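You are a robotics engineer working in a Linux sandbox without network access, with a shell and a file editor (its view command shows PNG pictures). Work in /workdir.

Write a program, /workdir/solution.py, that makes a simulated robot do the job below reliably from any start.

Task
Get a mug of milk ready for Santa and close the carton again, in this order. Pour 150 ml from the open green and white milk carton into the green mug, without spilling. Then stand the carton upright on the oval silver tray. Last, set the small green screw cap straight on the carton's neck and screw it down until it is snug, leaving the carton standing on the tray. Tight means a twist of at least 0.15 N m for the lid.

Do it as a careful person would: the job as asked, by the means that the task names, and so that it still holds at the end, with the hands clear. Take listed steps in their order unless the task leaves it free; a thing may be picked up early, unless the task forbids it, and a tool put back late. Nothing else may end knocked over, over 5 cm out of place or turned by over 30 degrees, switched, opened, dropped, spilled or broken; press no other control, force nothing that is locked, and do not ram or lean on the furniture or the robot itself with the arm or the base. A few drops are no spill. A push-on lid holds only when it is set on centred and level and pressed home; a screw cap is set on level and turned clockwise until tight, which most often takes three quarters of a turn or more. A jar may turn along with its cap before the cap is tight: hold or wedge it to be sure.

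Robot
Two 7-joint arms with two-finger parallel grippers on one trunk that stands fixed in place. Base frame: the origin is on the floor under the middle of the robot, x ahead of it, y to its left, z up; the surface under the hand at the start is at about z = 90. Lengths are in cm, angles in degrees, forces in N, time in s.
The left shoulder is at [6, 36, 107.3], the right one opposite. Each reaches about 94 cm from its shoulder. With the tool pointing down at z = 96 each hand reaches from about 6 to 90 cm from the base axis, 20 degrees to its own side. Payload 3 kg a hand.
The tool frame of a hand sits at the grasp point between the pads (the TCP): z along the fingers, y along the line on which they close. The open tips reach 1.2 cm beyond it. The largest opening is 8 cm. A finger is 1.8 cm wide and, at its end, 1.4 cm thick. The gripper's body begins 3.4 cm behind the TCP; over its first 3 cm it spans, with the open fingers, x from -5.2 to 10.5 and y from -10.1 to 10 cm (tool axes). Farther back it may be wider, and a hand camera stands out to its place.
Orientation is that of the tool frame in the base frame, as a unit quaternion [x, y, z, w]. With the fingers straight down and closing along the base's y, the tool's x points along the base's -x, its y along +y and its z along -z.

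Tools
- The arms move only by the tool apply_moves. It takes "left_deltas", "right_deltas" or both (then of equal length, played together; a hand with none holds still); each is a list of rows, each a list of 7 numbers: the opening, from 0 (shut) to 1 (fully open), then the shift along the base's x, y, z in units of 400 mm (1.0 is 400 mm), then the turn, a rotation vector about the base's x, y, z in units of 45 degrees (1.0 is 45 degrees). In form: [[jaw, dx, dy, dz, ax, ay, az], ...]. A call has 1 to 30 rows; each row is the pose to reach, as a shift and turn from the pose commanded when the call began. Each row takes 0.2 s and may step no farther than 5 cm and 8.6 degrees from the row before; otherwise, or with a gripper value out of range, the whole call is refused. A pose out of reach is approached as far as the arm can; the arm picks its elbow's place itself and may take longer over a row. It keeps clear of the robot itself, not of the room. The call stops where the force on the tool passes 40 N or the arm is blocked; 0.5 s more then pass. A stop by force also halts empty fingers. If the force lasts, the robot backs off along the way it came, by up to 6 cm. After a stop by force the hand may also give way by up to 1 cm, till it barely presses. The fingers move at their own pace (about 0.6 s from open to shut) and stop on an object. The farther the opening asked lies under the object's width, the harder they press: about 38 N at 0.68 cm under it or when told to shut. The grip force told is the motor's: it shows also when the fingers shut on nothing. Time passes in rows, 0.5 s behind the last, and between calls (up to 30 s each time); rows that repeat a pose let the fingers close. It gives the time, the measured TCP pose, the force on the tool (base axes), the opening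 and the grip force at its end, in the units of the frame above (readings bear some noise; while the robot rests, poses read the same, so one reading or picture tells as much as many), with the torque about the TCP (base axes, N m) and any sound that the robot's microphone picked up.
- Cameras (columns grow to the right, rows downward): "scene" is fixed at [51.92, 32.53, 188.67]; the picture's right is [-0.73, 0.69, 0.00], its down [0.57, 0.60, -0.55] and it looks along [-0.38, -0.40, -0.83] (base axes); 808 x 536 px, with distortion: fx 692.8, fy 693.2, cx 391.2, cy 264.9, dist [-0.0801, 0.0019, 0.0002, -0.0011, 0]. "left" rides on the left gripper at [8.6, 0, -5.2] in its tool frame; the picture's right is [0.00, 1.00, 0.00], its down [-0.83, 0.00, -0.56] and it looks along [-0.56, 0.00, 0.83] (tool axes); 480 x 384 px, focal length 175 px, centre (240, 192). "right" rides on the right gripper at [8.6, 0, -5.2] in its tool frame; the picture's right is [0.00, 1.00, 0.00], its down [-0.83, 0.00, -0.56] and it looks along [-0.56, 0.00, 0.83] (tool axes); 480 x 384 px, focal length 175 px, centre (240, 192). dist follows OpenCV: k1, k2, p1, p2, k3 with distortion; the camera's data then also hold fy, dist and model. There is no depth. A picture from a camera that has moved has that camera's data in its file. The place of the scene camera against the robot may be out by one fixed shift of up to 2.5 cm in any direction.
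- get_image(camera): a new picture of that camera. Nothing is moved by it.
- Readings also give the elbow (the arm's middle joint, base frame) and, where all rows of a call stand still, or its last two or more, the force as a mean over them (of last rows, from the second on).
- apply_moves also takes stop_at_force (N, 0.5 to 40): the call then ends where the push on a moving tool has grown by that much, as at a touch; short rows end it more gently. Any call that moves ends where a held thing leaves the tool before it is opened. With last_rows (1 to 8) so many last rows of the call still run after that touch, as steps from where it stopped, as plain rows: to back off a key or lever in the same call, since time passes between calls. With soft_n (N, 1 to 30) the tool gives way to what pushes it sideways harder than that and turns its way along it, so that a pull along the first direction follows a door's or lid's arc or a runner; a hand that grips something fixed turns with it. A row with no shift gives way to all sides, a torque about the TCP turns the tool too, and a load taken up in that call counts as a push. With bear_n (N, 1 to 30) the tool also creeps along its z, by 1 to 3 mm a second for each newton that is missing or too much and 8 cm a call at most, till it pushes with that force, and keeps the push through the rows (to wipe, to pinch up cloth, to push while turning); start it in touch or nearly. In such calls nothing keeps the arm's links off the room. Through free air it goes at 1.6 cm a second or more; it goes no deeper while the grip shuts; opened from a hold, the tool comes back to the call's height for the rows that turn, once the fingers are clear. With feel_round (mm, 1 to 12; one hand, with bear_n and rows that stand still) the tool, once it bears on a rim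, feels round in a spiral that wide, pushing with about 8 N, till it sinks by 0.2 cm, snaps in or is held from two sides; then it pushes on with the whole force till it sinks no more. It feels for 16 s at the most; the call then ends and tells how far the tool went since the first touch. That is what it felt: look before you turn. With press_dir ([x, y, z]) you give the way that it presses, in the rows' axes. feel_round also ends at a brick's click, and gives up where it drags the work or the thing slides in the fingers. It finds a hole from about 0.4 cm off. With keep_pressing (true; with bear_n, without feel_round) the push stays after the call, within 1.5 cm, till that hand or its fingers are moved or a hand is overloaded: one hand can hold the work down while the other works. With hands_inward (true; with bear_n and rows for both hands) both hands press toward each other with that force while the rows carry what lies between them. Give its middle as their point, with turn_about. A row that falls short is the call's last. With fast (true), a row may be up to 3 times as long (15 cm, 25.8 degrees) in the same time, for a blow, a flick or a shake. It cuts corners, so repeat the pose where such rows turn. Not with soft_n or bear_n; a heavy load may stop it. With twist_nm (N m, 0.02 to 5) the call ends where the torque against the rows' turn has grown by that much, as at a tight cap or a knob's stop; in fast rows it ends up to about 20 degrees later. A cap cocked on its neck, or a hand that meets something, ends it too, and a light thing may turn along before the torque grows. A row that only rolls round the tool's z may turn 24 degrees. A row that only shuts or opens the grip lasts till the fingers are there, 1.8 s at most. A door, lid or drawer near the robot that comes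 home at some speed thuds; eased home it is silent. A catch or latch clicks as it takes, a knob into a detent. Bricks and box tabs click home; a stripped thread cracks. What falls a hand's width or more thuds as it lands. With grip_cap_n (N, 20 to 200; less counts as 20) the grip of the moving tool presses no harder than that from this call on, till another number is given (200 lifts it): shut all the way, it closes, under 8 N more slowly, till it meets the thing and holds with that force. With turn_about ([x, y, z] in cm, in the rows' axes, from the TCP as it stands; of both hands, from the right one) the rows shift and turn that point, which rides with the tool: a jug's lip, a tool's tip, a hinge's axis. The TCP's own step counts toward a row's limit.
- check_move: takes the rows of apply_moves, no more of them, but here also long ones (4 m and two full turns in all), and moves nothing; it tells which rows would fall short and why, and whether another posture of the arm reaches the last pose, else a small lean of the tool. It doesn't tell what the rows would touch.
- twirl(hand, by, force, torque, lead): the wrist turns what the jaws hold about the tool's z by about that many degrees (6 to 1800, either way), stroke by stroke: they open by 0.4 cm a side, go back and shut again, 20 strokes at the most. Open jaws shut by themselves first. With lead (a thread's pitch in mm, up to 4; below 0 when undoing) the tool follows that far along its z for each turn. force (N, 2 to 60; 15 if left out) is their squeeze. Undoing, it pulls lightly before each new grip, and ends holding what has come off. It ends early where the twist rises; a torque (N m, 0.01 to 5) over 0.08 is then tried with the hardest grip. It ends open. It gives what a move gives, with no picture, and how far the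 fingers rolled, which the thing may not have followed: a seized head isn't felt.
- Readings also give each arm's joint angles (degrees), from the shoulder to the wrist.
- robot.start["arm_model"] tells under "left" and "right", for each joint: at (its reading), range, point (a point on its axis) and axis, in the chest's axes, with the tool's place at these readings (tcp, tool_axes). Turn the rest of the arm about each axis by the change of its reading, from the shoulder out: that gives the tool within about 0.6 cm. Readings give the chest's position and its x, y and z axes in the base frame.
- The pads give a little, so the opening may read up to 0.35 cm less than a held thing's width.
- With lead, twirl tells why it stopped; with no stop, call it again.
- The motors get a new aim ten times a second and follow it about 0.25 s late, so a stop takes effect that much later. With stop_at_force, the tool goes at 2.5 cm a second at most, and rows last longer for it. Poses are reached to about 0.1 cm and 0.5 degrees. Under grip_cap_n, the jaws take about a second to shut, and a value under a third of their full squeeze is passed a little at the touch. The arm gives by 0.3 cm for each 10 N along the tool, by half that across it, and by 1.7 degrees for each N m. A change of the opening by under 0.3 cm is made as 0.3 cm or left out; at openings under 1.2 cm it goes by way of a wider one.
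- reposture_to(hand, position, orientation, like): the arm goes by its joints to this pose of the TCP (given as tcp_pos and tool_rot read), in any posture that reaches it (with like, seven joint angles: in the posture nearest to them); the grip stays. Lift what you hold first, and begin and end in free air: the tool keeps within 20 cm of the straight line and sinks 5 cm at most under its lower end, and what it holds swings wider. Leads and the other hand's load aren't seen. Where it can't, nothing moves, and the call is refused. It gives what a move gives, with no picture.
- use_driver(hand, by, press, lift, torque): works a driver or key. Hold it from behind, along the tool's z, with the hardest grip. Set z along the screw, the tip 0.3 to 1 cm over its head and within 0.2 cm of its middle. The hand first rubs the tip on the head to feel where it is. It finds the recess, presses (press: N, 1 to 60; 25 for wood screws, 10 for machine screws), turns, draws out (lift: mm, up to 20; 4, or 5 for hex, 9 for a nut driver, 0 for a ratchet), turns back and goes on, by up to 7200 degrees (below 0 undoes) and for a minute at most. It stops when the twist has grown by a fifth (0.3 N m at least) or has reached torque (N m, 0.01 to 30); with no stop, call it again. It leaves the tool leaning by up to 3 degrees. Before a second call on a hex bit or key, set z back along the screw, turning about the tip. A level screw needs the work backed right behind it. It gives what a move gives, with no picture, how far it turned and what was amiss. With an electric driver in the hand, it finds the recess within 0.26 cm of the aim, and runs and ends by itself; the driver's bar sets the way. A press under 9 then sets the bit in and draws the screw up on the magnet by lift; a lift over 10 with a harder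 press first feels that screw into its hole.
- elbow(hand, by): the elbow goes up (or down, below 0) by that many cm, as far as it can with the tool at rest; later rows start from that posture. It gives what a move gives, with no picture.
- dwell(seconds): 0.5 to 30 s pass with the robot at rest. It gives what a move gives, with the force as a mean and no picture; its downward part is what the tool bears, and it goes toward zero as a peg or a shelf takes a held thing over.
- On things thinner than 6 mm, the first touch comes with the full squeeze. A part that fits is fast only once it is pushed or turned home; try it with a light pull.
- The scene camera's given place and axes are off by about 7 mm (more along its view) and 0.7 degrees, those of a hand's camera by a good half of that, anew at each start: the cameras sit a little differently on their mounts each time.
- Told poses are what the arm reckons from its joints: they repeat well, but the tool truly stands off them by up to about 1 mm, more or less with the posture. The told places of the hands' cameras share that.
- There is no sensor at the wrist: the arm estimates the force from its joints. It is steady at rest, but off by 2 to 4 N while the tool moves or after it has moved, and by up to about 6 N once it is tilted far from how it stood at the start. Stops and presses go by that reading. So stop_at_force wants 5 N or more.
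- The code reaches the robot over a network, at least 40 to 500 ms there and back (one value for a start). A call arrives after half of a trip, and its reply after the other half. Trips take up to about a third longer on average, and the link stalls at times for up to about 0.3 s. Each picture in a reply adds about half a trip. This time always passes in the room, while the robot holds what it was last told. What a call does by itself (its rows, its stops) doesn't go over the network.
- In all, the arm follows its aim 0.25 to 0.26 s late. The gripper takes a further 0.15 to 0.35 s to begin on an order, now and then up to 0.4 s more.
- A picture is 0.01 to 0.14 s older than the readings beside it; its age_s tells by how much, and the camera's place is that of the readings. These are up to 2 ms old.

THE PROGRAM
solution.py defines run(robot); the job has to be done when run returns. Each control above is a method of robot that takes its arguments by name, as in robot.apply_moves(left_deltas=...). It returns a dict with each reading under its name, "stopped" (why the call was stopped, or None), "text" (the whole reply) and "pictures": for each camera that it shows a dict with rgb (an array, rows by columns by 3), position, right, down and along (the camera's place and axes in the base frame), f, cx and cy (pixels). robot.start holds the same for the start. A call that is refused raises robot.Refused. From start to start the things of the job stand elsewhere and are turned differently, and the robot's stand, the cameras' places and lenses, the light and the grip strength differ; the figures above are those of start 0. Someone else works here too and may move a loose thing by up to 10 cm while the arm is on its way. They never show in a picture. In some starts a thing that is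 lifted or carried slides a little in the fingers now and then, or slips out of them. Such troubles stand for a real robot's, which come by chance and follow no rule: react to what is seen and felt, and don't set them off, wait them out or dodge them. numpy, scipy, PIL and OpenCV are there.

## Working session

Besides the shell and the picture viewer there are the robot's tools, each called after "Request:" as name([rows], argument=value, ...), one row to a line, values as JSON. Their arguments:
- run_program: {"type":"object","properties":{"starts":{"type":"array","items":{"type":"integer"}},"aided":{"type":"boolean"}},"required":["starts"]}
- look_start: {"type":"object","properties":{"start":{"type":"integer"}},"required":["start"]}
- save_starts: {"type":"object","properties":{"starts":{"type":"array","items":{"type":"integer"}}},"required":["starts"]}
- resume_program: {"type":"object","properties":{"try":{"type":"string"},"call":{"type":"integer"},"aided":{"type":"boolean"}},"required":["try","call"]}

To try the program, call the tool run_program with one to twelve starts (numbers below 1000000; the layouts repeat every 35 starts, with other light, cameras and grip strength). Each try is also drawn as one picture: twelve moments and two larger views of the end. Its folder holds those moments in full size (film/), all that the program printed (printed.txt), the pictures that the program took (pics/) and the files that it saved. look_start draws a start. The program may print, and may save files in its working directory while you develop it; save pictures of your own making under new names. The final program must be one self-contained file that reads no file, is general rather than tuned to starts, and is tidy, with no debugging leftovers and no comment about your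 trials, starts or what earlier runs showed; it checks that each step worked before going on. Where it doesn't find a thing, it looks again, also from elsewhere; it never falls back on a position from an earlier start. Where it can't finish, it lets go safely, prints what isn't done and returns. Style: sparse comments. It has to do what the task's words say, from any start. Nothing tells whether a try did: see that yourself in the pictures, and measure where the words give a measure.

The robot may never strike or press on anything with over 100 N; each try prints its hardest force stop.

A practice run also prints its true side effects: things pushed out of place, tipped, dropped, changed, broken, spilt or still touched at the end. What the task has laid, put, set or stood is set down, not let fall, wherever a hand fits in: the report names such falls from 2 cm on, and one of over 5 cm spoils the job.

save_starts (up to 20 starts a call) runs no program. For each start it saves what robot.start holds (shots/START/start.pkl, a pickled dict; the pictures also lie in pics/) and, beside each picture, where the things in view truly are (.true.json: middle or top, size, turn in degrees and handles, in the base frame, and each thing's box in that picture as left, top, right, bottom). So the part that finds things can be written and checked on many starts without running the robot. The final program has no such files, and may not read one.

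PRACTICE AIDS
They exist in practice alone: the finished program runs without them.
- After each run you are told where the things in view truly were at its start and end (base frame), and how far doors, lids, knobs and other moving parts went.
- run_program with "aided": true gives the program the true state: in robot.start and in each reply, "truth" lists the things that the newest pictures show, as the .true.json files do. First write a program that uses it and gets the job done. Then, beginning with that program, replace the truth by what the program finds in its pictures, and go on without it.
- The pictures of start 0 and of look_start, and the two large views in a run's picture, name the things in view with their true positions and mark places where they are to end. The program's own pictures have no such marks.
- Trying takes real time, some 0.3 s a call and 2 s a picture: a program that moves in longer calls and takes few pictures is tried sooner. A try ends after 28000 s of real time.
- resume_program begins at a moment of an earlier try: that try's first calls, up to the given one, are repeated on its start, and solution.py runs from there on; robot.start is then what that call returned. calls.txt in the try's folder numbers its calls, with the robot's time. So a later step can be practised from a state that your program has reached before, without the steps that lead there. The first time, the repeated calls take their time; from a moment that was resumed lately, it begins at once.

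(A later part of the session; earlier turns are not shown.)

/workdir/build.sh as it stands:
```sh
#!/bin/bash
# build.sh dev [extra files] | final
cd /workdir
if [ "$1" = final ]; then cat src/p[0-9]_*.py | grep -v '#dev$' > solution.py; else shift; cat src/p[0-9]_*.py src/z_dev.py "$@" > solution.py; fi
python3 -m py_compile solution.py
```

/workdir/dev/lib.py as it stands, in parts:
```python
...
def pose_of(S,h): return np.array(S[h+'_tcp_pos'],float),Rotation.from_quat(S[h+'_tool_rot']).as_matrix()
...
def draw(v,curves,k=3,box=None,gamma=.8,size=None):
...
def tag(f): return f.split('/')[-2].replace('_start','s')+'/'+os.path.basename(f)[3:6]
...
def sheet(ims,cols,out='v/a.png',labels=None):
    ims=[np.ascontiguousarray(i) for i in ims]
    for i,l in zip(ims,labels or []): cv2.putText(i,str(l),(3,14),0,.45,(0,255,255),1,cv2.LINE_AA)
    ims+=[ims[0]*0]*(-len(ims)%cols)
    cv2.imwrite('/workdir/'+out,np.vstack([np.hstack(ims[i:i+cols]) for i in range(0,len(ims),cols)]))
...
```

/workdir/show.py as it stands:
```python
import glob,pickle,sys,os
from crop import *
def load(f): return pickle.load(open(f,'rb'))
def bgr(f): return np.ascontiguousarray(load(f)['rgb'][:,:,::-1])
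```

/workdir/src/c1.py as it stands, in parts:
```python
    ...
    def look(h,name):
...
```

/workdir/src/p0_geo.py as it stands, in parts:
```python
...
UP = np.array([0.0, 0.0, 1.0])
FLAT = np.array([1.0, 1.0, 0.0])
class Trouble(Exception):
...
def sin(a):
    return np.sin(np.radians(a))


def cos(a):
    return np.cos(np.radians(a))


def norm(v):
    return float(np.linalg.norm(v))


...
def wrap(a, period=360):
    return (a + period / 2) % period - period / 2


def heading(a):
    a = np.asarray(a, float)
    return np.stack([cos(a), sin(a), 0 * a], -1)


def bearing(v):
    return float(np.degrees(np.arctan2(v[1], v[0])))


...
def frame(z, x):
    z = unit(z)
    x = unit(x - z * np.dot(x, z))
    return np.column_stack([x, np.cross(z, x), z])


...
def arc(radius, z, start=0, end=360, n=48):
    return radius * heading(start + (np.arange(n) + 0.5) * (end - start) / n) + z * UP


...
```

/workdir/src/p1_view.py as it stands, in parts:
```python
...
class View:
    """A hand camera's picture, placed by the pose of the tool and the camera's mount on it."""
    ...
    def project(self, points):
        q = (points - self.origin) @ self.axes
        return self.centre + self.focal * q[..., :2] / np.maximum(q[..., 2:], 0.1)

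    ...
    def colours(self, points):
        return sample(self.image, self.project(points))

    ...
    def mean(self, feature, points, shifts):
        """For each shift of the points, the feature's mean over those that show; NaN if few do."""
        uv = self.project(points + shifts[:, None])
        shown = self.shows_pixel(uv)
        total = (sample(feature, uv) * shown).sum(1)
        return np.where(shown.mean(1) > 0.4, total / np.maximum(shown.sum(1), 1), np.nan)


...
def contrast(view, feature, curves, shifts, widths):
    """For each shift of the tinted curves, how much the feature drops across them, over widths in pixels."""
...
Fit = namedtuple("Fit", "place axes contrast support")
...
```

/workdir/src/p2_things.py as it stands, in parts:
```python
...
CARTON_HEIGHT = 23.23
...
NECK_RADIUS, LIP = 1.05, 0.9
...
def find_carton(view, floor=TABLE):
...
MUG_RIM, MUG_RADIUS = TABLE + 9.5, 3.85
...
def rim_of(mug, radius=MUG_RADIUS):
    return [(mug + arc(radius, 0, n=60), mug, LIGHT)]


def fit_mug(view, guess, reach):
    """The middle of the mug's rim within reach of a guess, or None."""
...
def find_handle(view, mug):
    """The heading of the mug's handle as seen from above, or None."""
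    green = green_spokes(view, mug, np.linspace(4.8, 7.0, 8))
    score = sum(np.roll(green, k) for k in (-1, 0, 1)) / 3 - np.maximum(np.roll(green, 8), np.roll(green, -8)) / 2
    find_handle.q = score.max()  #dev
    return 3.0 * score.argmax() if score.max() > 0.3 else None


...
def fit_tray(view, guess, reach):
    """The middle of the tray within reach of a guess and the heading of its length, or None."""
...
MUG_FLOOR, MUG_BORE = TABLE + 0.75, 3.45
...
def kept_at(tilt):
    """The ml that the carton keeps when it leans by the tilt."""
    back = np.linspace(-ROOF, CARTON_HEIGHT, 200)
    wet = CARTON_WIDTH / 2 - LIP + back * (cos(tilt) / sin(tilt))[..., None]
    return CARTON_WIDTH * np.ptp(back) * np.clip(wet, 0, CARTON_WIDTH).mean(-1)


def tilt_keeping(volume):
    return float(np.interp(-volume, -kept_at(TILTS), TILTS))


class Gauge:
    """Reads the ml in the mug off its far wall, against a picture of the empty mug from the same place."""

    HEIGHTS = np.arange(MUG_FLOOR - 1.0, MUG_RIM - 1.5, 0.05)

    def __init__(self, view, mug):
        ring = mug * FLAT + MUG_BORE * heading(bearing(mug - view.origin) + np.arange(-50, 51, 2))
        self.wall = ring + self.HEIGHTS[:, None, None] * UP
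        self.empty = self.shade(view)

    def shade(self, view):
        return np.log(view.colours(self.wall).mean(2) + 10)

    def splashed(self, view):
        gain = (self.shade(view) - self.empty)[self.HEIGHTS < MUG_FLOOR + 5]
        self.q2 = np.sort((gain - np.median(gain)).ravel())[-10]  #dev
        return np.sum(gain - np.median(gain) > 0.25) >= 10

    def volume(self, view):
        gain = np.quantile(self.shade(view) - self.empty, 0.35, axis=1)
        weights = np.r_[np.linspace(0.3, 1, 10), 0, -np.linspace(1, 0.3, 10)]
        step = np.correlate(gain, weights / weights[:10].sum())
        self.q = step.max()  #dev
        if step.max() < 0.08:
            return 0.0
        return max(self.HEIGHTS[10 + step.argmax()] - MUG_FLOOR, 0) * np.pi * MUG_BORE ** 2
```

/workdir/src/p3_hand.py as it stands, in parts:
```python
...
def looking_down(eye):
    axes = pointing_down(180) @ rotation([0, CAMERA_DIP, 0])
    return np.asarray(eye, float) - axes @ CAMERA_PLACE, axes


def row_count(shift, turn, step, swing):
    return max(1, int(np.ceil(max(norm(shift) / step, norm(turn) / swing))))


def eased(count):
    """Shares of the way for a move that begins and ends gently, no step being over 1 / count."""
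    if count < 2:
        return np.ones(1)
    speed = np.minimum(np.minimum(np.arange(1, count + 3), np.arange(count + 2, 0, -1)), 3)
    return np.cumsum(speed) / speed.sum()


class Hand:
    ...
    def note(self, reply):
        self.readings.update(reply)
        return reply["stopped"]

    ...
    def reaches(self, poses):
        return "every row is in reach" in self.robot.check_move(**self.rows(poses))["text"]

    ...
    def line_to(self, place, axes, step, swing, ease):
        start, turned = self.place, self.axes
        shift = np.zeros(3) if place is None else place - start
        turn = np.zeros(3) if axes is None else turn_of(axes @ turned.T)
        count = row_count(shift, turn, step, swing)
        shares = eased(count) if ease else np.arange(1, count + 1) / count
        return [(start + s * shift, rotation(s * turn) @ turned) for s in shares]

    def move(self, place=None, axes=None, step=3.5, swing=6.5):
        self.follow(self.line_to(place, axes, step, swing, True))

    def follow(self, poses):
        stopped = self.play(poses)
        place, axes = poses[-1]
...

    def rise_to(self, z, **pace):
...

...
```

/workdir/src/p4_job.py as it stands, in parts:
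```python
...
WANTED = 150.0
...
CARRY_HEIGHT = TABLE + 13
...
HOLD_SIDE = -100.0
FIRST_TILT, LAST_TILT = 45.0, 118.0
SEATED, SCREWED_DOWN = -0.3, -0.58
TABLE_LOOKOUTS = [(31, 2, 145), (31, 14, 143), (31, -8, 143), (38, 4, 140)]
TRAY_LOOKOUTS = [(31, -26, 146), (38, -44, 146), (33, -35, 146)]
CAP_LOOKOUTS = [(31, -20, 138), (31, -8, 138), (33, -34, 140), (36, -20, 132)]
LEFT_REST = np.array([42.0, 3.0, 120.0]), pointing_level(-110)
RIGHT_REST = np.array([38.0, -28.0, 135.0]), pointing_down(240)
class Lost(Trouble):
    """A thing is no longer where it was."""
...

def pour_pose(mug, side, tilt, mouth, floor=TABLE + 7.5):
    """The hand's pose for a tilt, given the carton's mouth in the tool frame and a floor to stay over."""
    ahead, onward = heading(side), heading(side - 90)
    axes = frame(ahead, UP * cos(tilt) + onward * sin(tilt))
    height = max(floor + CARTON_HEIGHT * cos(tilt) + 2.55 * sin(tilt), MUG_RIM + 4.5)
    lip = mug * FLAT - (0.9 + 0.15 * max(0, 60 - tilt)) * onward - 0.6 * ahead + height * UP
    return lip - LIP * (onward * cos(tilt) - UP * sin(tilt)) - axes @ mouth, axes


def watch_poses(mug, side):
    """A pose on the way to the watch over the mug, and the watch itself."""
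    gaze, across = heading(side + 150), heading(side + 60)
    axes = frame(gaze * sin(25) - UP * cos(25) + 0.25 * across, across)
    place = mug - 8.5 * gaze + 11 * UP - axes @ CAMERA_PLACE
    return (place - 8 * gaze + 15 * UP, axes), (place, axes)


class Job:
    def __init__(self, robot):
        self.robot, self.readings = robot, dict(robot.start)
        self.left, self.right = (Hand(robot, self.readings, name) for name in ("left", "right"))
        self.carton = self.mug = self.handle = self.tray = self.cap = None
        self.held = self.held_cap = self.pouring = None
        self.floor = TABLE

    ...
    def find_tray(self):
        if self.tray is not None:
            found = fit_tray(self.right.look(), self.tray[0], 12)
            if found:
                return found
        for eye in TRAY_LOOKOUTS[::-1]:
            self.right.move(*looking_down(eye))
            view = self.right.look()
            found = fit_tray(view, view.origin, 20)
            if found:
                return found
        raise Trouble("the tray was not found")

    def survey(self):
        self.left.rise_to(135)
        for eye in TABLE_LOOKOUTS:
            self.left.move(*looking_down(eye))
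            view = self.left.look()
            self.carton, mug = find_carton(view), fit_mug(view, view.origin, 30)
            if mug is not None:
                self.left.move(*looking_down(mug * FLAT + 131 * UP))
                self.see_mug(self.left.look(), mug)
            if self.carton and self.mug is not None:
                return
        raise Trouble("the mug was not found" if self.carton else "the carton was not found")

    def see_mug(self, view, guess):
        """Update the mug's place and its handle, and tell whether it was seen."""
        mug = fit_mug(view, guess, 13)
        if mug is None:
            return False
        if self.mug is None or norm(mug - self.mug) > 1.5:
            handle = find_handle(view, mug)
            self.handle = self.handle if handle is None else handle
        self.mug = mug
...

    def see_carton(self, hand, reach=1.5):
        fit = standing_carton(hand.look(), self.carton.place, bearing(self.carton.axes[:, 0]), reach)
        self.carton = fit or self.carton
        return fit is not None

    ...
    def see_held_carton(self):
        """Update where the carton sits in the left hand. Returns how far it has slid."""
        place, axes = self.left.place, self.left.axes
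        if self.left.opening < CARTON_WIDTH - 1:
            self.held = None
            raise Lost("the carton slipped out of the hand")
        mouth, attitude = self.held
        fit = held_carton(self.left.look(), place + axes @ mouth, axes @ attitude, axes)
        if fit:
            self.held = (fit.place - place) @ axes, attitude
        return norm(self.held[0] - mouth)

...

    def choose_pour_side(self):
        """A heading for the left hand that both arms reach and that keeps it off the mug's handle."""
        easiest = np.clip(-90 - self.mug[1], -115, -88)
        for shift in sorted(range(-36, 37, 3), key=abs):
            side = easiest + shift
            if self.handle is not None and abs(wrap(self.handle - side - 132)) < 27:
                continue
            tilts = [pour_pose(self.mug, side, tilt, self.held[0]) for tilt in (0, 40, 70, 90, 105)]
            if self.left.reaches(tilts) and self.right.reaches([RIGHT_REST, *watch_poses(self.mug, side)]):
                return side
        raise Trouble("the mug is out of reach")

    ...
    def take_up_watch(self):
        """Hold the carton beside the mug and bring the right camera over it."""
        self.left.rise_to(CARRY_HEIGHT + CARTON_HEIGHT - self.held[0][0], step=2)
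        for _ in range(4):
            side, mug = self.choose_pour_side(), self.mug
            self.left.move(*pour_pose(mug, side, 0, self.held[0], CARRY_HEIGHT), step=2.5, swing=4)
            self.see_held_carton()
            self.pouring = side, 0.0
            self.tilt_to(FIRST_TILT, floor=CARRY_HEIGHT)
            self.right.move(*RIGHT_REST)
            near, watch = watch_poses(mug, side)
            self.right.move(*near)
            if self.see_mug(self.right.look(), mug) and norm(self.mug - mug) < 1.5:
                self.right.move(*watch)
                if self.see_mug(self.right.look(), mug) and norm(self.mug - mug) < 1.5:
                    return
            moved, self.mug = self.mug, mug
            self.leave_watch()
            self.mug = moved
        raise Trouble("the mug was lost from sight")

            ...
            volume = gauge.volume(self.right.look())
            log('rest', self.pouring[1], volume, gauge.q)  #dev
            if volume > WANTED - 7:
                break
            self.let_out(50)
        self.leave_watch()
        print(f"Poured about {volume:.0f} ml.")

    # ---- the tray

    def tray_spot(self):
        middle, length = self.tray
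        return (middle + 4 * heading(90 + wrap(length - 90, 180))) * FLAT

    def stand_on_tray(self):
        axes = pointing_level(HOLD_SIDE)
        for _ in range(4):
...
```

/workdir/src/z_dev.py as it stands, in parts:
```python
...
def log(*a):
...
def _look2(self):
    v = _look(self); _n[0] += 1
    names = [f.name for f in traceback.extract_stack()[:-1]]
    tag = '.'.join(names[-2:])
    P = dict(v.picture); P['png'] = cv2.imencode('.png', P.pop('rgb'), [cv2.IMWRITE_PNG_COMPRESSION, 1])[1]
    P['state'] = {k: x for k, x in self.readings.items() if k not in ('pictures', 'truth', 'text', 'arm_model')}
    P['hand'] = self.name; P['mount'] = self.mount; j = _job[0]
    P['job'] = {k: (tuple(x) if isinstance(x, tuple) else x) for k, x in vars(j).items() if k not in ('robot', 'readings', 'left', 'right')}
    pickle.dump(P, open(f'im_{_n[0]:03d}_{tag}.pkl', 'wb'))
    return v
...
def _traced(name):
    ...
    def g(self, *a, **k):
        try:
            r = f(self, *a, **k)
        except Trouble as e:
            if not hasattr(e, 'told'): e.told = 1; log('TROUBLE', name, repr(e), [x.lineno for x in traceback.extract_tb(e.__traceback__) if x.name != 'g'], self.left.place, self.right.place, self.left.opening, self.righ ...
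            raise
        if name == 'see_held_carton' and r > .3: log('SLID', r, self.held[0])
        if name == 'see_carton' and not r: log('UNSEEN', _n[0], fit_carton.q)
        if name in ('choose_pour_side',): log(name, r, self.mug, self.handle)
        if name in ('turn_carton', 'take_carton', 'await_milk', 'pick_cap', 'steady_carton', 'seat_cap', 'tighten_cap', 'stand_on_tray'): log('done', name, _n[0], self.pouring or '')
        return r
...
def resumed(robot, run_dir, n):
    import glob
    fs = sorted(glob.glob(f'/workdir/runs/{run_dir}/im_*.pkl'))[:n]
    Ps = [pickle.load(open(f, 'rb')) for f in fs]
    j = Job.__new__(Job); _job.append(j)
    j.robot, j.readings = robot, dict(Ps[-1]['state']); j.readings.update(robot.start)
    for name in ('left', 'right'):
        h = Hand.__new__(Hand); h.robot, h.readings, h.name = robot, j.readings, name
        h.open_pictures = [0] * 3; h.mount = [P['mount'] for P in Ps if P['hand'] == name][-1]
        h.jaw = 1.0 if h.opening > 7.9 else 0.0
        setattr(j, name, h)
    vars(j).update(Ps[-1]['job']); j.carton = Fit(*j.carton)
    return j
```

```bash
cd /workdir && python3 - <<'E'
p=open('src/p4_job.py').read()
a=p.index('def pour_pose'); b=p.index('def watch_poses')
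p=p[:a]+'''def pour_pose(mug, side, tilt, mouth):
    """The left hand's pose for a tilt of the carton, given its mouth in the tool frame."""
    ahead, onward = heading(side), heading(side - 90)
    axes = frame(ahead, UP * cos(tilt) + onward * sin(tilt))
    lowest = np.interp(tilt, (FIRST_TILT, 65), (CARRY_HEIGHT, MUG_RIM - 2))
    height = max(lowest + CARTON_HEIGHT * cos(tilt) + 2.55 * sin(tilt), MUG_RIM + 4.5)
    lip = mug * FLAT - (0.9 + 0.15 * max(0, 60 - tilt)) * onward - 0.6 * ahead + height * UP
    return lip - LIP * (onward * cos(tilt) - UP * sin(tilt)) - axes @ mouth, axes


'''+p[b:]
a=p.index('    def survey'); b=p.index('    def see_carton')
p=p[:a]+'''    def survey(self):
        self.left.rise_to(135)
        for eye in TABLE_LOOKOUTS:
            self.left.move(*looking_down(eye))
            view = self.left.look()
            self.carton, mug = find_carton(view), fit_mug(view, view.origin, 30)
            if mug is not None:
                self.left.move(*looking_down(mug * FLAT + 131 * UP))
                view = self.left.look()
                if self.see_mug(view, mug):
                    self.handle = find_handle(view, self.mug)
            if self.carton and self.mug is not None:
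                return
        raise Trouble("the mug was not found" if self.carton else "the carton was not found")

    def see_mug(self, view, guess):
        mug = fit_mug(view, guess, 13)
        self.mug = self.mug if mug is None else mug
        return mug is not None

'''+p[b:]
a=p.index('    def choose_pour_side'); b=p.index('    # ---- the tray')
p=p[:a]+'''    def bring_to_mug(self):
        """Hold the carton beside the mug, from a side that both arms reach and that is clear of the handle."""
        easiest = np.clip(-90 - self.mug[1], -115, -88)
        for shift in sorted(range(-36, 37, 3), key=abs):
            side = easiest + shift
            if self.handle is not None and abs(wrap(self.handle - side - 132)) < 27:
                continue
            poses = [pour_pose(self.mug, side, tilt, self.held[0]) for tilt in (0, 40, 70, 90, 105)]
            if not self.left.reaches(poses):
                continue
            self.left.move(*poses[0], step=2.5, swing=4)
            self.see_held_carton()
            self.side, self.tilt = side, 0.0
            self.tilt_to(FIRST_TILT)
            self.watch = watch_poses(self.mug, side)
            if self.right.reaches([RIGHT_REST, *self.watch]):
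                log('side', side, shift, self.mug, self.handle)  #dev
                return
            self.tilt_to(0)
        raise Trouble("the mug is out of reach")

    def tilt_to(self, tilt, swing=3.0):
        count = row_count(0, tilt - self.tilt, 1, swing)
        tilts = self.tilt + (tilt - self.tilt) * (eased(count) if count > 3 else np.arange(1, count + 1) / count)
        poses = [pour_pose(self.mug, self.side, t, self.held[0]) for t in tilts]
        self.tilt = tilt
        self.left.follow(self.left.line_to(*poses[0], 3.5, 7, False) + poses[1:])

    def take_up_watch(self):
        self.right.move(*RIGHT_REST)
        mug = self.mug
        for pose in self.watch:
            self.right.move(*pose)
            view = self.right.look()
            if not self.see_mug(view, mug) or norm(self.mug - mug) > 1.2:
                self.mug = mug
                raise Lost("the mug is not where it was")
        self.gauge.aim(view, self.mug)

    def leave_watch(self):
        if self.tilt > FIRST_TILT:
            self.tilt_to(FIRST_TILT)
        self.right.move(*self.watch[0])
        self.right.move(*RIGHT_REST)
        self.watch = None
        self.tilt_to(0)

    def find_mug_again(self):
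        for eye in MUG_LOOKOUTS:
            pose = looking_down(self.mug * FLAT + eye)
            if self.right.reaches([pose]):
                self.right.move(*pose)
                if self.see_mug(self.right.look(), self.mug):
                    return
        raise Trouble("the mug was not found again")

    def look_into_mug(self):
        view = self.right.look()
        if not self.gauge.in_place(view):
            raise Lost("the mug is not where it was")
        return view

    def let_out(self, volume):
        """Tilt on by as much as lets that many more ml over the lip."""
        if self.tilt >= LAST_TILT:
            raise Trouble("the carton is empty")
        self.tilt_to(np.clip(tilt_keeping(kept_at(self.tilt) - volume), self.tilt - 3, self.tilt + 3))

    def await_milk(self):
        """Tilt in small steps until milk falls into the mug."""
        view = self.look_into_mug()
        before = self.gauge.volume(view)
        while True:
            last, tilt = view, self.tilt
            if before == 0:
                self.gauge.take_as_empty(view)
            self.let_out(18)
            view = self.look_into_mug()
            splashed, volume = self.gauge.splashed(last, view), self.gauge.volume(view)
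            log('wait', self.tilt, self.gauge.q2, volume, self.gauge.q, self.gauge.q3)  #dev
            if splashed or volume > before + 4:
                return
            if self.tilt // 6 != tilt // 6:
                self.see_held_carton()

    def run_milk(self):
        """Keep the milk running, ever more slowly, until it is about to reach the mark."""
        times, volumes = [], []
        while True:
            times.append(self.readings["time"])
            volumes.append(max([self.gauge.volume(self.look_into_mug())] + volumes[-1:]))
            period = times[-1] - times[-2] if len(times) > 1 else 1.0
            recent = max(3, int(4 / period) + 1)
            rate = np.polyfit(times[-recent:], volumes[-recent:], 1)[0] if len(times) > 2 else 3.0
            log('flow', self.tilt, volumes[-1], rate, self.gauge.q, self.gauge.q3)  #dev
            if volumes[-1] + rate * (0.3 + 1.1 * period) >= WANTED:
                return
            wanted_rate = np.clip((WANTED - volumes[-1]) / 6, 2, 5)
            self.let_out((2 * wanted_rate - rate) * period)

    def stop_milk(self):
        self.tilt_to(max(min(tilt_keeping(kept_at(self.tilt) + 110), self.tilt - 3), FIRST_TILT), swing=4)

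    def fill_mug(self):
        for _ in range(4):
            try:
                self.await_milk()
                self.run_milk()
            finally:
                self.stop_milk()
            self.left.note(self.robot.dwell(seconds=2.5))
            self.poured = self.gauge.volume(self.look_into_mug())
            log('rest', self.tilt, self.poured, self.gauge.q)  #dev
            if self.poured > WANTED - 7:
                return

    def pour(self):
        self.left.rise_to(CARRY_HEIGHT + CARTON_HEIGHT - self.held[0][0], step=2)
        for _ in range(5):
            self.bring_to_mug()
            try:
                self.take_up_watch()
                self.fill_mug()
            except Lost:
                self.leave_watch()
                self.find_mug_again()
                self.right.move(*RIGHT_REST)
                continue
            self.leave_watch()
            print(f"Poured about {self.poured:.0f} ml.")
            return
        raise Trouble("the mug does not stay in its place")

'''+p[b:]
p=p.replace('''        self.held = self.held_cap = self.pouring = None
''','''        self.held = self.held_cap = None
        self.side = self.watch = None
        self.tilt = self.poured = 0.0
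        self.gauge = Gauge()
''')
p=p.replace('''CAP_LOOKOUTS =''','''MUG_LOOKOUTS = [(-6, -12, 136), (-8, -3, 140), (0, -18, 140)]
CAP_LOOKOUTS =''')
p=p.replace('''        if self.tray is not None:
            found = fit_tray(self.right.look(), self.tray[0], 12)
            if found:
                return found
        for eye in TRAY_LOOKOUTS[::-1]:''','''        for eye in TRAY_LOOKOUTS:''').replace("[(31, -26, 146), (38, -44, 146), (33, -35, 146)]","[(33, -35, 146), (38, -44, 146), (31, -26, 146)]")
p=p.replace('''            raise Lost("the carton slipped out of the hand")''','''            raise Trouble("the carton slipped out of the hand")''')
open('src/p4_job.py','w').write(p)
p=open('src/p2_things.py').read()
a=p.index('class Gauge')
p=p[:a]+'''class Gauge:
    """Reads the ml in the mug off its far wall, against how that wall looked when the mug was empty."""

    HEIGHTS = np.arange(MUG_FLOOR - 1.0, MUG_RIM - 1.5, 0.05)

    def __init__(self):
        self.mug = self.wall = self.empty = None

    def aim(self, view, mug):
        ring = mug * FLAT + MUG_BORE * heading(bearing(mug - view.origin) + np.arange(-50, 51, 2))
        self.mug, self.wall = mug, ring + self.HEIGHTS[:, None, None] * UP
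        if self.empty is None:
            self.take_as_empty(view)

    def take_as_empty(self, view):
        self.empty = self.shade(view)

    def shade(self, view):
        return np.log(view.colours(self.wall).mean(2) + 10)

    def in_place(self, view):
        self.q3 = contrast(view, view.pale, rim_of(self.mug), np.zeros((1, 3)), (1.5, 3))[0]  #dev
        return contrast(view, view.pale, rim_of(self.mug), np.zeros((1, 3)), (1.5, 3))[0] > 0.3

    def splashed(self, before, view):
        gain = (self.shade(view) - self.shade(before))[self.HEIGHTS < MUG_FLOOR + 5]
        self.q2 = np.sort((gain - np.median(gain)).ravel())[-10]  #dev
        return np.sum(gain - np.median(gain) > 0.25) >= 10

    def volume(self, view):
        gain = np.quantile(self.shade(view) - self.empty, 0.35, axis=1)
        weights = np.r_[np.linspace(0.3, 1, 10), 0, -np.linspace(1, 0.3, 10)]
        step = np.correlate(gain, weights / weights[:10].sum())
        self.q = step.max()  #dev
        if step.max() < 0.1:
            return 0.0
        return max(self.HEIGHTS[10 + step.argmax()] - MUG_FLOOR, 0) * np.pi * MUG_BORE ** 2
'''
open('src/p2_things.py','w').write(p)
p=open('src/z_dev.py').read()
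p=p.replace("self.pouring or ''","self.tilt").replace("if k not in ('robot', 'readings', 'left', 'right')}","if k not in ('robot', 'readings', 'left', 'right', 'gauge')}; P['gauge'] = dict(vars(j.gauge), wall=None)")
p=p.replace("names = [f.name for f in traceback.extract_stack()[:-1]]","names = [f.name for f in traceback.extract_stack()[:-1] if f.name != 'g']")
p=p.replace("j.carton = Fit(*j.carton)","j.carton = Fit(*j.carton); j.gauge = Gauge(); vars(j.gauge).update(Ps[-1].get('gauge', {}))")
open('src/z_dev.py','w').write(p)
E
./build.sh dev
```

```text
(no output)
```

Request:
run_program(starts=[13,0])

```text
start 13: the program ran to its end; ended at 310 s after 238 calls; force stops 0; side effects: none; picture: runs/019_start13/film.png
truly, at the start (base frame, cm): milk carton middle [28.0, -7.3, 101.6], turned -128.0 degrees; mug middle [32.5, 11.2, 94.7], turned 136.0 degrees; silver tray middle [27.4, -38.8, 91.7], turned -80.0 degrees; fir garland middle [58.2, -45.2, 103.3], turned -90.0 degrees; berry sprig middle [40.9, -13.5, 92.7], turned -80.0 degrees; table lamp middle [29.9, -59.8, 107.5], turned -90.0 degrees
truly, at the end (base frame, cm): milk carton middle [26.6, -34.3, 103.6], turned -100.0 degrees; mug middle [32.5, 11.2, 94.7], turned 136.0 degrees; silver tray middle [27.4, -38.8, 91.7], turned -80.0 degrees; lid middle [26.6, -34.3, 115.1], turned -95.0 degrees; berry sprig middle [40.9, -13.5, 92.7], turned -80.0 degrees; table lamp middle [29.9, -59.8, 107.5], turned -90.0 degrees; left sideboard drawer middle [42.2, 1.4, 76.1], slid to 0.0 (shut 0.0, open 34.0)
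truly, parts that move: left sideboard drawer slides from 0 (shut) to 340 (open) mm: 0 at the start, 0 to 0 on the way, 0 at the end; wide sideboard drawer slides from 0 (shut) to 340 (open) mm: 0 at the start, 0 to 0 on the way, 0 at the end
Poured about 148 ml.

start 0: the program ran to its end; ended at 266 s after 246 calls; force stops 0; side effects: none; picture: runs/019_start0/film.png
truly, at the start (base frame, cm): milk carton middle [29.7, -10.9, 101.6], turned 177.0 degrees; mug middle [25.9, 17.8, 94.7], turned 55.0 degrees; silver tray middle [27.4, -38.8, 91.7], turned -80.0 degrees; fir garland middle [58.2, -45.2, 103.3], turned -90.0 degrees; table lamp middle [29.9, -59.8, 107.5], turned -90.0 degrees
truly, at the end (base frame, cm): milk carton middle [26.5, -34.9, 103.6], turned 170.0 degrees; mug middle [25.9, 17.8, 94.7], turned 55.0 degrees; silver tray middle [27.4, -38.8, 91.7], turned -80.0 degrees; lid middle [26.5, -34.9, 115.1], turned -96.0 degrees; berry sprig middle [40.9, -13.5, 92.7], turned -80.0 degrees; table lamp middle [29.9, -59.8, 107.5], turned -90.0 degrees
truly, parts that move: left sideboard drawer slides from 0 (shut) to 340 (open) mm: 0 at the start, 0 to 0 on the way, 0 at the end
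Poured about 144 ml.
```

```bash
cd /workdir; for s in 13 0; do awk '$2=="wait"{w++; if (w%6) {last=$0; next}} $2=="flow"{if(!f++) print last; if (f>6 && f%2) next} {print}' runs/019_start$s/log.txt; done
```

```text
29.9 done take_carton 6 0.00
40.6 side -99.99 0 [33.83  9.99 99.5 ] 135.00
61.8 wait 63.00 0.10 0.00 0.01 0.93
70.8 wait 75.08 0.04 0.00 0.01 0.83
79.3 wait 79.79 0.15 0.00 0.01 0.72
87.5 wait 83.15 0.06 0.00 0.01 0.73
96.0 wait 86.55 0.06 0.00 0.01 0.77
98.7 done await_milk 49 87.69
98.7 wait 87.69 1.88 0.00 0.01 0.80
98.7 flow 87.69 0.00 3.00 0.01 0.81
100.5 flow 87.91 0.00 3.00 0.01 0.81
101.9 flow 88.31 0.00 0.00 0.75 0.81
103.3 flow 88.76 0.00 0.00 0.91 0.81
104.7 flow 89.20 13.09 4.67 0.52 0.84
106.0 flow 89.44 14.96 4.24 0.53 0.79
108.7 flow 89.82 31.78 6.19 0.66 0.81
111.4 flow 90.22 39.26 2.79 0.36 0.80
114.3 flow 90.92 54.22 4.32 0.49 0.79
117.0 flow 91.39 72.92 7.08 0.54 0.82
119.7 flow 91.65 72.92 4.16 0.27 0.84
122.4 flow 92.12 89.74 4.77 0.57 0.84
125.1 flow 92.72 104.70 4.16 0.44 0.84
128.0 flow 93.06 115.92 3.88 0.33 0.86
130.8 flow 93.60 125.27 3.35 0.30 0.85
133.5 flow 93.94 140.22 4.78 0.31 0.82
139.4 rest 90.42 147.70 0.27
171.7 stood 91.91
179.1 done stand_on_tray 82 0
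200.8 done pick_cap 86 0
221.7 done steady_carton 89 0
223.8 neck (0.92 0.01 0.06 0.09)
226.0 line -0.02 -0.15 0.83 -0.11 (0.91 0.89)
228.3 line -0.01 -0.07 0.32 -0.21 (0.90 0.92)
230.1 line 0.02 0.03 0.31 -0.16 (0.91 0.92)
233.9 height None (0.32 0.42)
235.8 line 0.01 0.06 0.84 -0.01 (0.90 0.94)
238.1 line -0.02 0.01 0.28 -0.13 (0.89 0.92)
242.0 height None (0.33 0.50)
243.9 line 0.00 0.00 0.83 0.03 (0.90 0.92)
246.2 line -0.01 -0.01 0.31 -0.20 (0.90 0.83)
250.3 height (0.00 -0.46 -0.14) (0.60 0.75)
250.3 done seat_cap 107 0
275.4 twirl None 240.00 [0.01 0.19 0.73] (-0.30 -0.20 -0.40) (0.03 -0.03 0.14)
297.5 twirl the twist at the wrist rose to the torque asked for 12.00 [0.06 0.24 0.7 ] (-0.80 -0.50 -0.20) (0.00 -0.07 0.07)
302.0 height (0.02 -0.87 -0.79) (0.49 0.64)
302.0 done tighten_cap 108 0
26.7 done take_carton 6 0.00
36.9 side -106.31 0 [24.96 16.31 99.5 ] 57.00
54.5 wait 63.00 0.14 0.00 0.01 0.92
60.7 wait 75.08 0.12 0.00 0.02 0.78
67.0 wait 79.79 0.10 0.00 0.02 0.68
72.8 wait 83.15 0.08 0.00 0.01 0.71
79.0 wait 86.55 0.08 0.00 0.01 0.76
83.8 done await_milk 52 89.40
83.8 wait 89.40 1.21 0.00 0.01 0.78
83.8 flow 89.40 0.00 3.00 0.01 0.78
85.0 flow 89.63 0.00 3.00 0.02 0.78
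85.9 flow 89.89 0.00 0.00 0.02 0.77
86.9 flow 90.18 0.00 0.00 0.02 0.79
87.8 flow 90.50 0.00 0.00 0.45 0.80
88.8 flow 90.78 0.00 0.00 0.69 0.78
90.8 flow 91.41 5.61 1.35 0.65 0.77
92.7 flow 91.88 16.83 4.42 0.49 0.77
94.6 flow 92.19 24.31 5.11 0.36 0.77
96.6 flow 92.53 33.65 4.00 0.38 0.79
98.5 flow 92.91 41.13 4.39 0.41 0.76
100.4 flow 93.20 50.48 4.95 0.35 0.78
102.3 flow 93.51 61.70 5.05 0.43 0.78
104.2 flow 93.80 71.05 5.73 0.41 0.80
106.2 flow 94.10 80.39 4.06 0.39 0.78
108.3 flow 94.48 89.74 5.42 0.44 0.80
110.2 flow 94.74 100.96 5.59 0.29 0.81
112.1 flow 95.03 106.57 4.08 0.42 0.81
114.1 flow 95.41 114.05 3.48 0.41 0.83
116.0 flow 95.83 123.40 3.48 0.40 0.84
117.9 flow 96.11 134.61 5.73 0.39 0.82
119.8 flow 96.02 143.96 5.45 0.40 0.80
123.9 rest 92.55 143.96 0.35
154.3 stood 91.89
161.3 done stand_on_tray 96 0
180.9 done pick_cap 100 0
199.8 done steady_carton 103 0
201.8 neck (0.94 -0.05 0.04 0.08)
203.6 line -0.02 -0.02 0.81 -0.11 (0.87 1.00)
205.4 line 0.01 0.01 0.29 -0.09 (0.82 0.94)
208.6 height (0.10 -0.49 0.00) (0.68 0.86)
208.6 done seat_cap 109 0
232.9 twirl None 240.00 [0.   0.05 0.67] (0.90 0.40 0.40) (-0.05 0.01 0.06)
255.1 twirl the twist at the wrist rose to the torque asked for 11.00 [0.01 0.03 0.66] (0.30 1.50 0.30) (-0.16 0.09 0.06)
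259.3 height (-0.00 -0.91 -0.59) (0.51 0.61)
259.3 done tighten_cap 110 0
```

View /workdir/runs/019_start0/film.png

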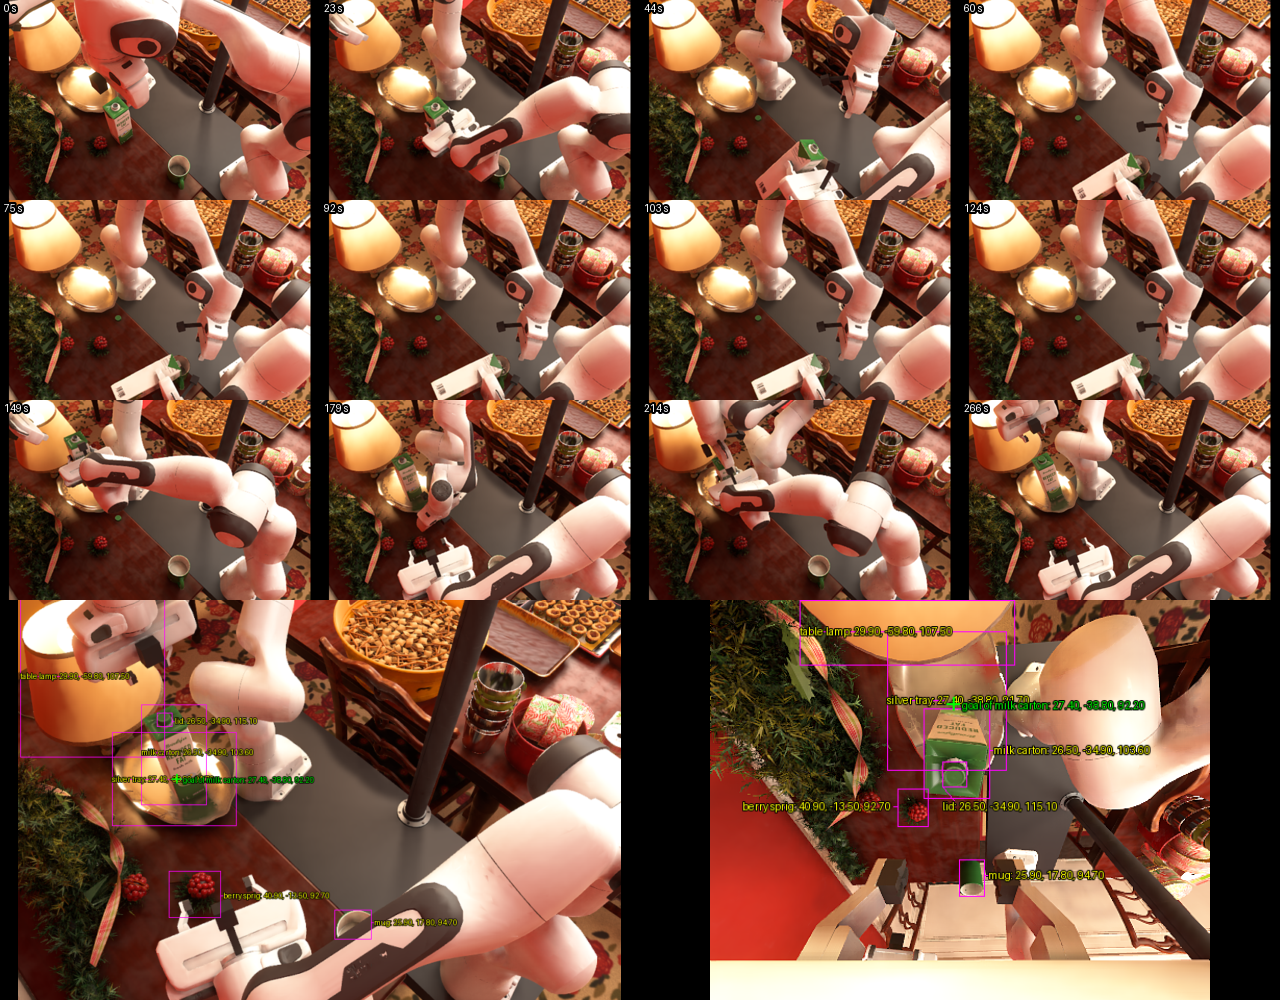

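```bash
cd /workdir && cat >> dev/lib.py <<'E'
def log(*a): pass
def nv(f):
    P=load(f)
    if 'png' in P: P['rgb']=cv2.imdecode(P['png'],1)
    v=View(P,*pose_of(P['state'],P['hand']),P['mount'],P['state'][P['hand']+'_gripper_width']); v.state=P['state']; v.job=P['job']; v.gauge=P.get('gauge'); v.tag=tag(f); v.tcp=pose_of(P['state'],P['hand']); v.hand=P['hand']; return v
def ims_of(run,pat=''): return sorted(glob.glob(f'/workdir/runs/{run}/im_*{pat}*.pkl'))
def gauge_of(v):
    g=Gauge(); g.empty=v.gauge['empty']; g.aim(v,v.gauge['mug']); return g
E
cat > dev/t5.py <<'E'
from lib import *
ims=[];lab=[]
for run in sys.argv[1:]:
    fs=ims_of(run,'run_milk'); fs=[fs[i] for i in np.linspace(1,len(fs)-1,5).astype(int)]+ims_of(run,'fill_mug.look')[-1:]
    for f in fs:
        v=nv(f); g=gauge_of(v); V=g.volume(v); z=MUG_FLOOR+V/np.pi/MUG_BORE**2
        uv=v.project(g.mug-1*UP)
        a=draw(v,[g.mug*FLAT+arc(MUG_BORE,z,bearing(g.mug-v.origin)-70,bearing(g.mug-v.origin)+70,5)],box=(uv[0],uv[1],85),size=310,gamma=.65)
        d=np.clip(128+200*(g.shade(v)-g.empty),0,255).astype(np.uint8)[::-1]; d=cv2.cvtColor(cv2.resize(d,(310,len(g.HEIGHTS))),cv2.COLOR_GRAY2BGR)
        y=int(round((g.HEIGHTS[-1]-z)/.05)); d[y,:25]=(0,0,255); d[y,-25:]=(0,0,255)
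        ims.append(np.vstack([a,d])); lab.append(f'{v.tag} {V:.0f}')
sheet(ims,6,labels=lab)
E
python3 dev/t5.py 019_start13 019_start0
```

```text
(no output)
```

View /workdir/v/a.png

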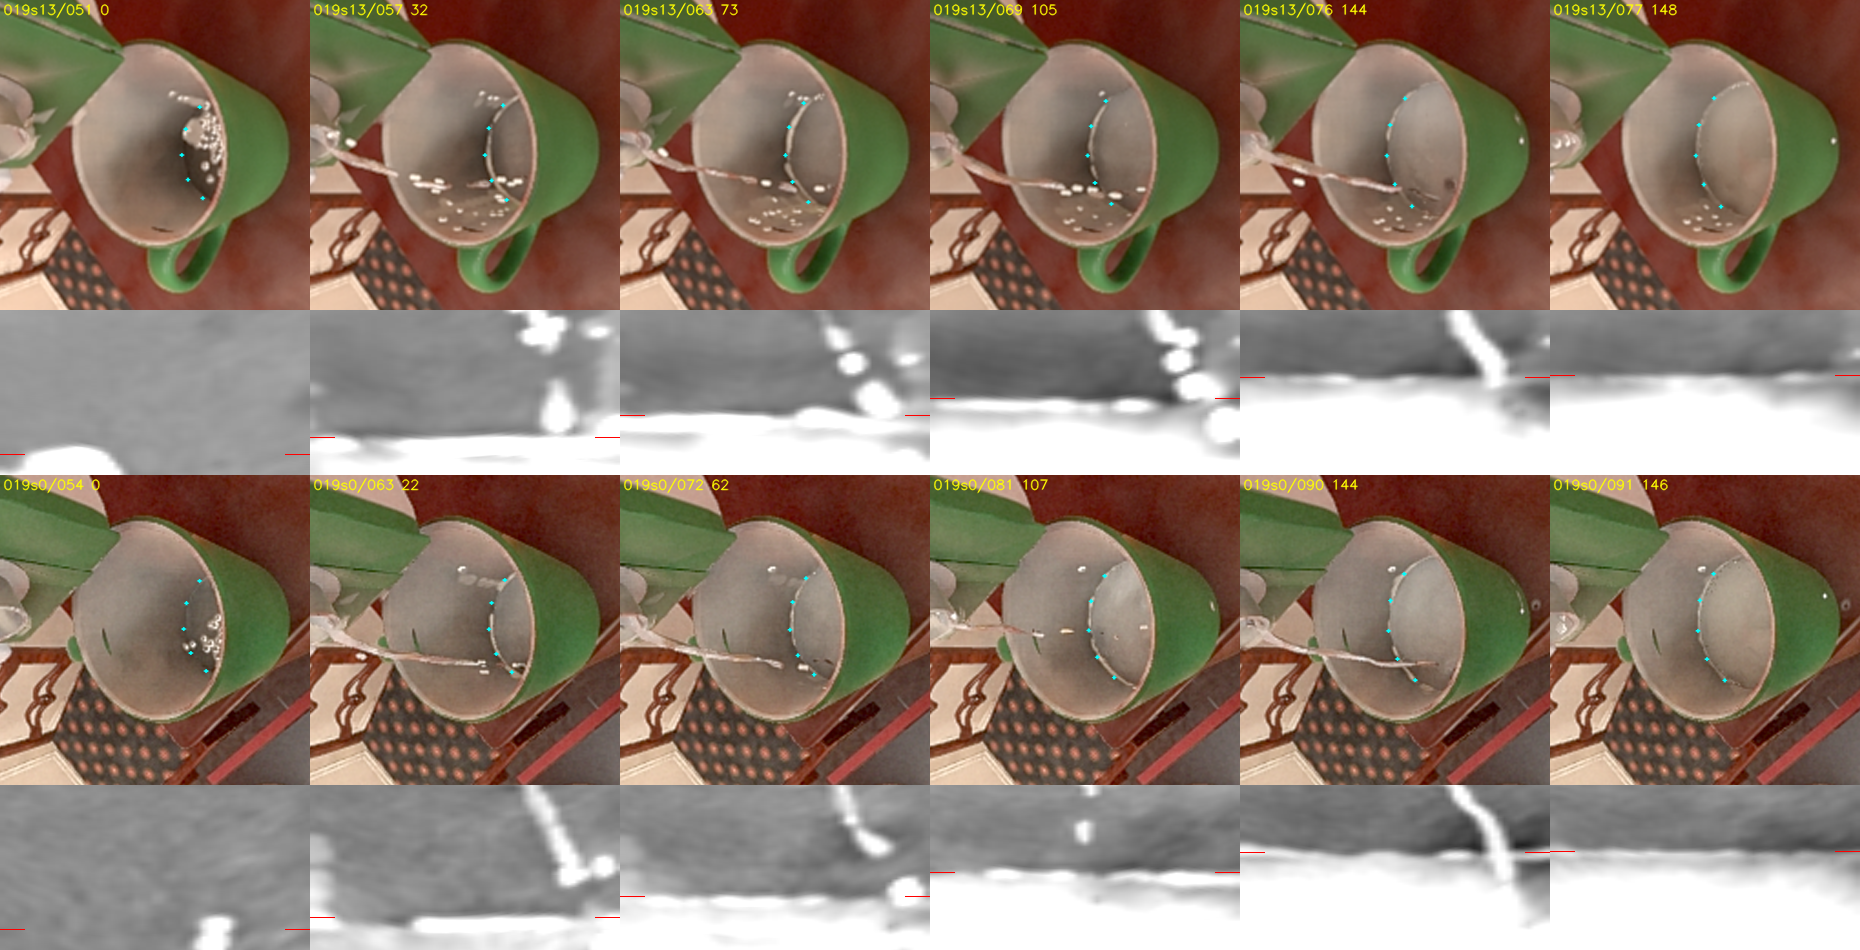

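```bash
cd /workdir && grep -n "" runs/019_start0/calls.txt | sed -n '108,124p' | cut -d: -f2 | tr '\n' ';'; ls runs/019_start0 | sed -n '50,58p' | tr '\n' ' '
python3 - <<'E'
p=open('/workdir/src/p4_job.py').read()
p=p.replace("(0.9 + 0.15 * max(0, 60 - tilt))","(LIP_SHORT + 0.15 * max(0, 60 - tilt))").replace("FIRST_TILT, LAST_TILT = 45.0, 118.0","FIRST_TILT, LAST_TILT, LIP_SHORT = 45.0, 118.0, 1.4")
open('/workdir/src/p4_job.py','w').write(p)
E
cat > src/x1.py <<'E'
def run(robot):
    global LIP_SHORT
    j=resumed(robot,'019_start0',51); j.gauge.aim(j.right.look(),j.mug)
    LIP_SHORT=2.3
    j.tilt_to(j.tilt-.5)
    j.tilt_to(95.5,swing=4)
    for s in (.5,.5,.5,.5,1,1,1,1,2,2,2,2,4,4,6,6):
        r=robot.dwell(seconds=s); j.left.note(r); v=j.right.look()
        print(r['time'],r['left_mean force'],r['left_torque'],round(j.gauge.volume(v),1))
    j.stop_milk(); j.leave_watch()
    j.left.move(j.left.place+[8,0,3])
    for e in ((0,0,116),(0,0,126),(-5,-8,112),(3,-11,113),(-9,0,114)):
        p=looking_down(j.mug*FLAT+e)
        if j.right.reaches([(p[0]*FLAT+125*UP,p[1]),p]):
            j.right.move(p[0]*FLAT+max(p[0][2],118)*UP,p[1]); j.right.move(*p); j.right.look()
E
./build.sh dev src/x1.py
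```

```text
108 84.1 s get_image;109 85.0 s apply_moves;110 85.0 s get_image;111 85.9 s apply_moves;112 86.0 s get_image;113 86.9 s apply_moves;114 87.0 s get_image;115 87.8 s apply_moves;116 87.9 s get_image;117 88.8 s apply_moves;118 88.9 s get_image;119 89.8 s apply_moves;120 89.9 s get_image;121 90.8 s apply_moves;122 90.8 s get_image;123 91.7 s apply_moves;124 91.8 s get_image;im_047_await_milk.look_into_mug.pkl im_048_await_milk.look_into_mug.pkl im_049_await_milk.look_into_mug.pkl im_050_await_milk.look_into_mug.pkl im_051_await_milk.look_into_mug.pkl im_052_await_milk.look_into_mug.pkl im_053_run_milk.look_into_mug.pkl im_054_run_milk.look_into_mug.pkl im_055_run_milk.look_into_mug.pkl 
```

Request:
resume_program(try="019_start0", call=105)

```text
start 0: the program crashed; ended at 162 s after 56 calls; force stops 1, the hardest at 40 N; side effects: milk is still touched; picture: runs/020_start0/film.png
truly, at the start (base frame, cm): milk carton middle [29.7, -10.9, 101.6], turned 177.0 degrees; mug middle [25.9, 17.8, 94.7], turned 55.0 degrees; silver tray middle [27.4, -38.8, 91.7], turned -80.0 degrees; fir garland middle [58.2, -45.2, 103.3], turned -90.0 degrees; table lamp middle [29.9, -59.8, 107.5], turned -90.0 degrees
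truly, at the end (base frame, cm): milk carton middle [44.8, 14.1, 118.0], turned 164.0 degrees; mug middle [25.9, 17.8, 94.7], turned 55.0 degrees; silver tray middle [27.4, -38.8, 91.7], turned -80.0 degrees; berry sprig middle [40.9, -13.5, 92.7], turned -80.0 degrees; lid middle [26.0, -18.0, 90.5], turned -90.0 degrees; left sideboard drawer middle [42.2, 1.4, 76.1], slid to 0.0 (shut 0.0, open 34.0)
truly, parts that move: left sideboard drawer slides from 0 (shut) to 340 (open) mm: 0 at the start, 0 to 0 on the way, 0 at the end
86.1 [-0.79, 3.77, -3.05] [0.18, -0.43, 0.43] 65.4
87.3 [-0.75, 3.85, -2.86] [0.17, -0.44, 0.42] 76.7
88.5 [-0.77, 3.84, -2.68] [0.17, -0.44, 0.43] 89.7
89.8 [-0.79, 3.85, -2.54] [0.16, -0.45, 0.42] 101.0
91.5 [-0.81, 3.85, -2.42] [0.16, -0.46, 0.43] 114.0
93.2 [-0.82, 3.85, -2.32] [0.15, -0.47, 0.43] 129.0
95.0 [-0.81, 3.87, -2.24] [0.15, -0.46, 0.43] 138.4
96.8 [-0.79, 3.87, -2.18] [0.16, -0.46, 0.43] 144.0
99.5 [-0.81, 3.89, -2.14] [0.15, -0.47, 0.44] 149.6
102.2 [-0.8, 3.92, -2.08] [0.15, -0.47, 0.43] 153.3
105.0 [-0.82, 3.91, -2.0] [0.15, -0.47, 0.44] 151.4
107.7 [-0.83, 3.91, -1.94] [0.15, -0.47, 0.44] 153.3
112.4 [-0.83, 3.89, -1.89] [0.14, -0.47, 0.44] 158.9
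117.2 [-0.84, 3.89, -1.84] [0.15, -0.47, 0.44] 157.0
123.9 [-0.84, 3.83, -1.82] [0.15, -0.48, 0.44] 155.2
130.7 [-0.87, 3.79, -1.83] [0.14, -0.48, 0.44] 155.2
Traceback (most recent call last):
  File "solution.py", line 1247, in run
    j.right.move(p[0]*FLAT+max(p[0][2],118)*UP,p[1]); j.right.move(*p); j.right.look()
    ~~~~~~~~~~~~^^^^^^^^^^^^^^^^^^^^^^^^^^^^^^^^^^^^
  File "solution.py", line 652, in move
    self.follow(self.line_to(place, axes, step, swing, True))
    ~~~~~~~~~~~^^^^^^^^^^^^^^^^^^^^^^^^^^^^^^^^^^^^^^^^^^^^^^
  File "solution.py", line 658, in follow
    raise Trouble(f"the {self.name} hand did not get where it should: {stopped or 'out of reach'}")
<run_path>.Trouble: the right hand did not get where it should: stopped in row 4 (left hand): the force on the tool passed its limit at 40 N (the readings are from after the stop); the commanded pose is now the measured one
```

```bash
cd /workdir && cat > dev/t6.py <<'E'
from lib import *
ims=[];lab=[]
fs=ims_of(sys.argv[1]); print(len(fs))
for f in [fs[i] for i in eval(sys.argv[2])]:
        v=nv(f); g=gauge_of(v); V=g.volume(v); z=MUG_FLOOR+V/np.pi/MUG_BORE**2
        uv=v.project(g.mug-1*UP)
        a=draw(v,[g.mug*FLAT+arc(MUG_BORE,z,bearing(g.mug-v.origin)-70,bearing(g.mug-v.origin)+70,5)],box=(uv[0],uv[1],95),size=310,gamma=.65)
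        d=np.clip(128+200*(g.shade(v)-g.empty),0,255).astype(np.uint8)[::-1]; d=cv2.cvtColor(cv2.resize(d,(310,len(g.HEIGHTS))),cv2.COLOR_GRAY2BGR)
        y=int(round((g.HEIGHTS[-1]-z)/.05)); d[y,:25]=(0,0,255); d[y,-25:]=(0,0,255)
        ims.append(np.vstack([a,d])); lab.append(f'{v.tag} {V:.0f} t={v.state["time"]}')
sheet(ims,6,labels=lab)
E
python3 dev/t6.py 020_start0 "[1,3,5,7,8,9,10,11,12,13,14,16]"
```

```text
20
```

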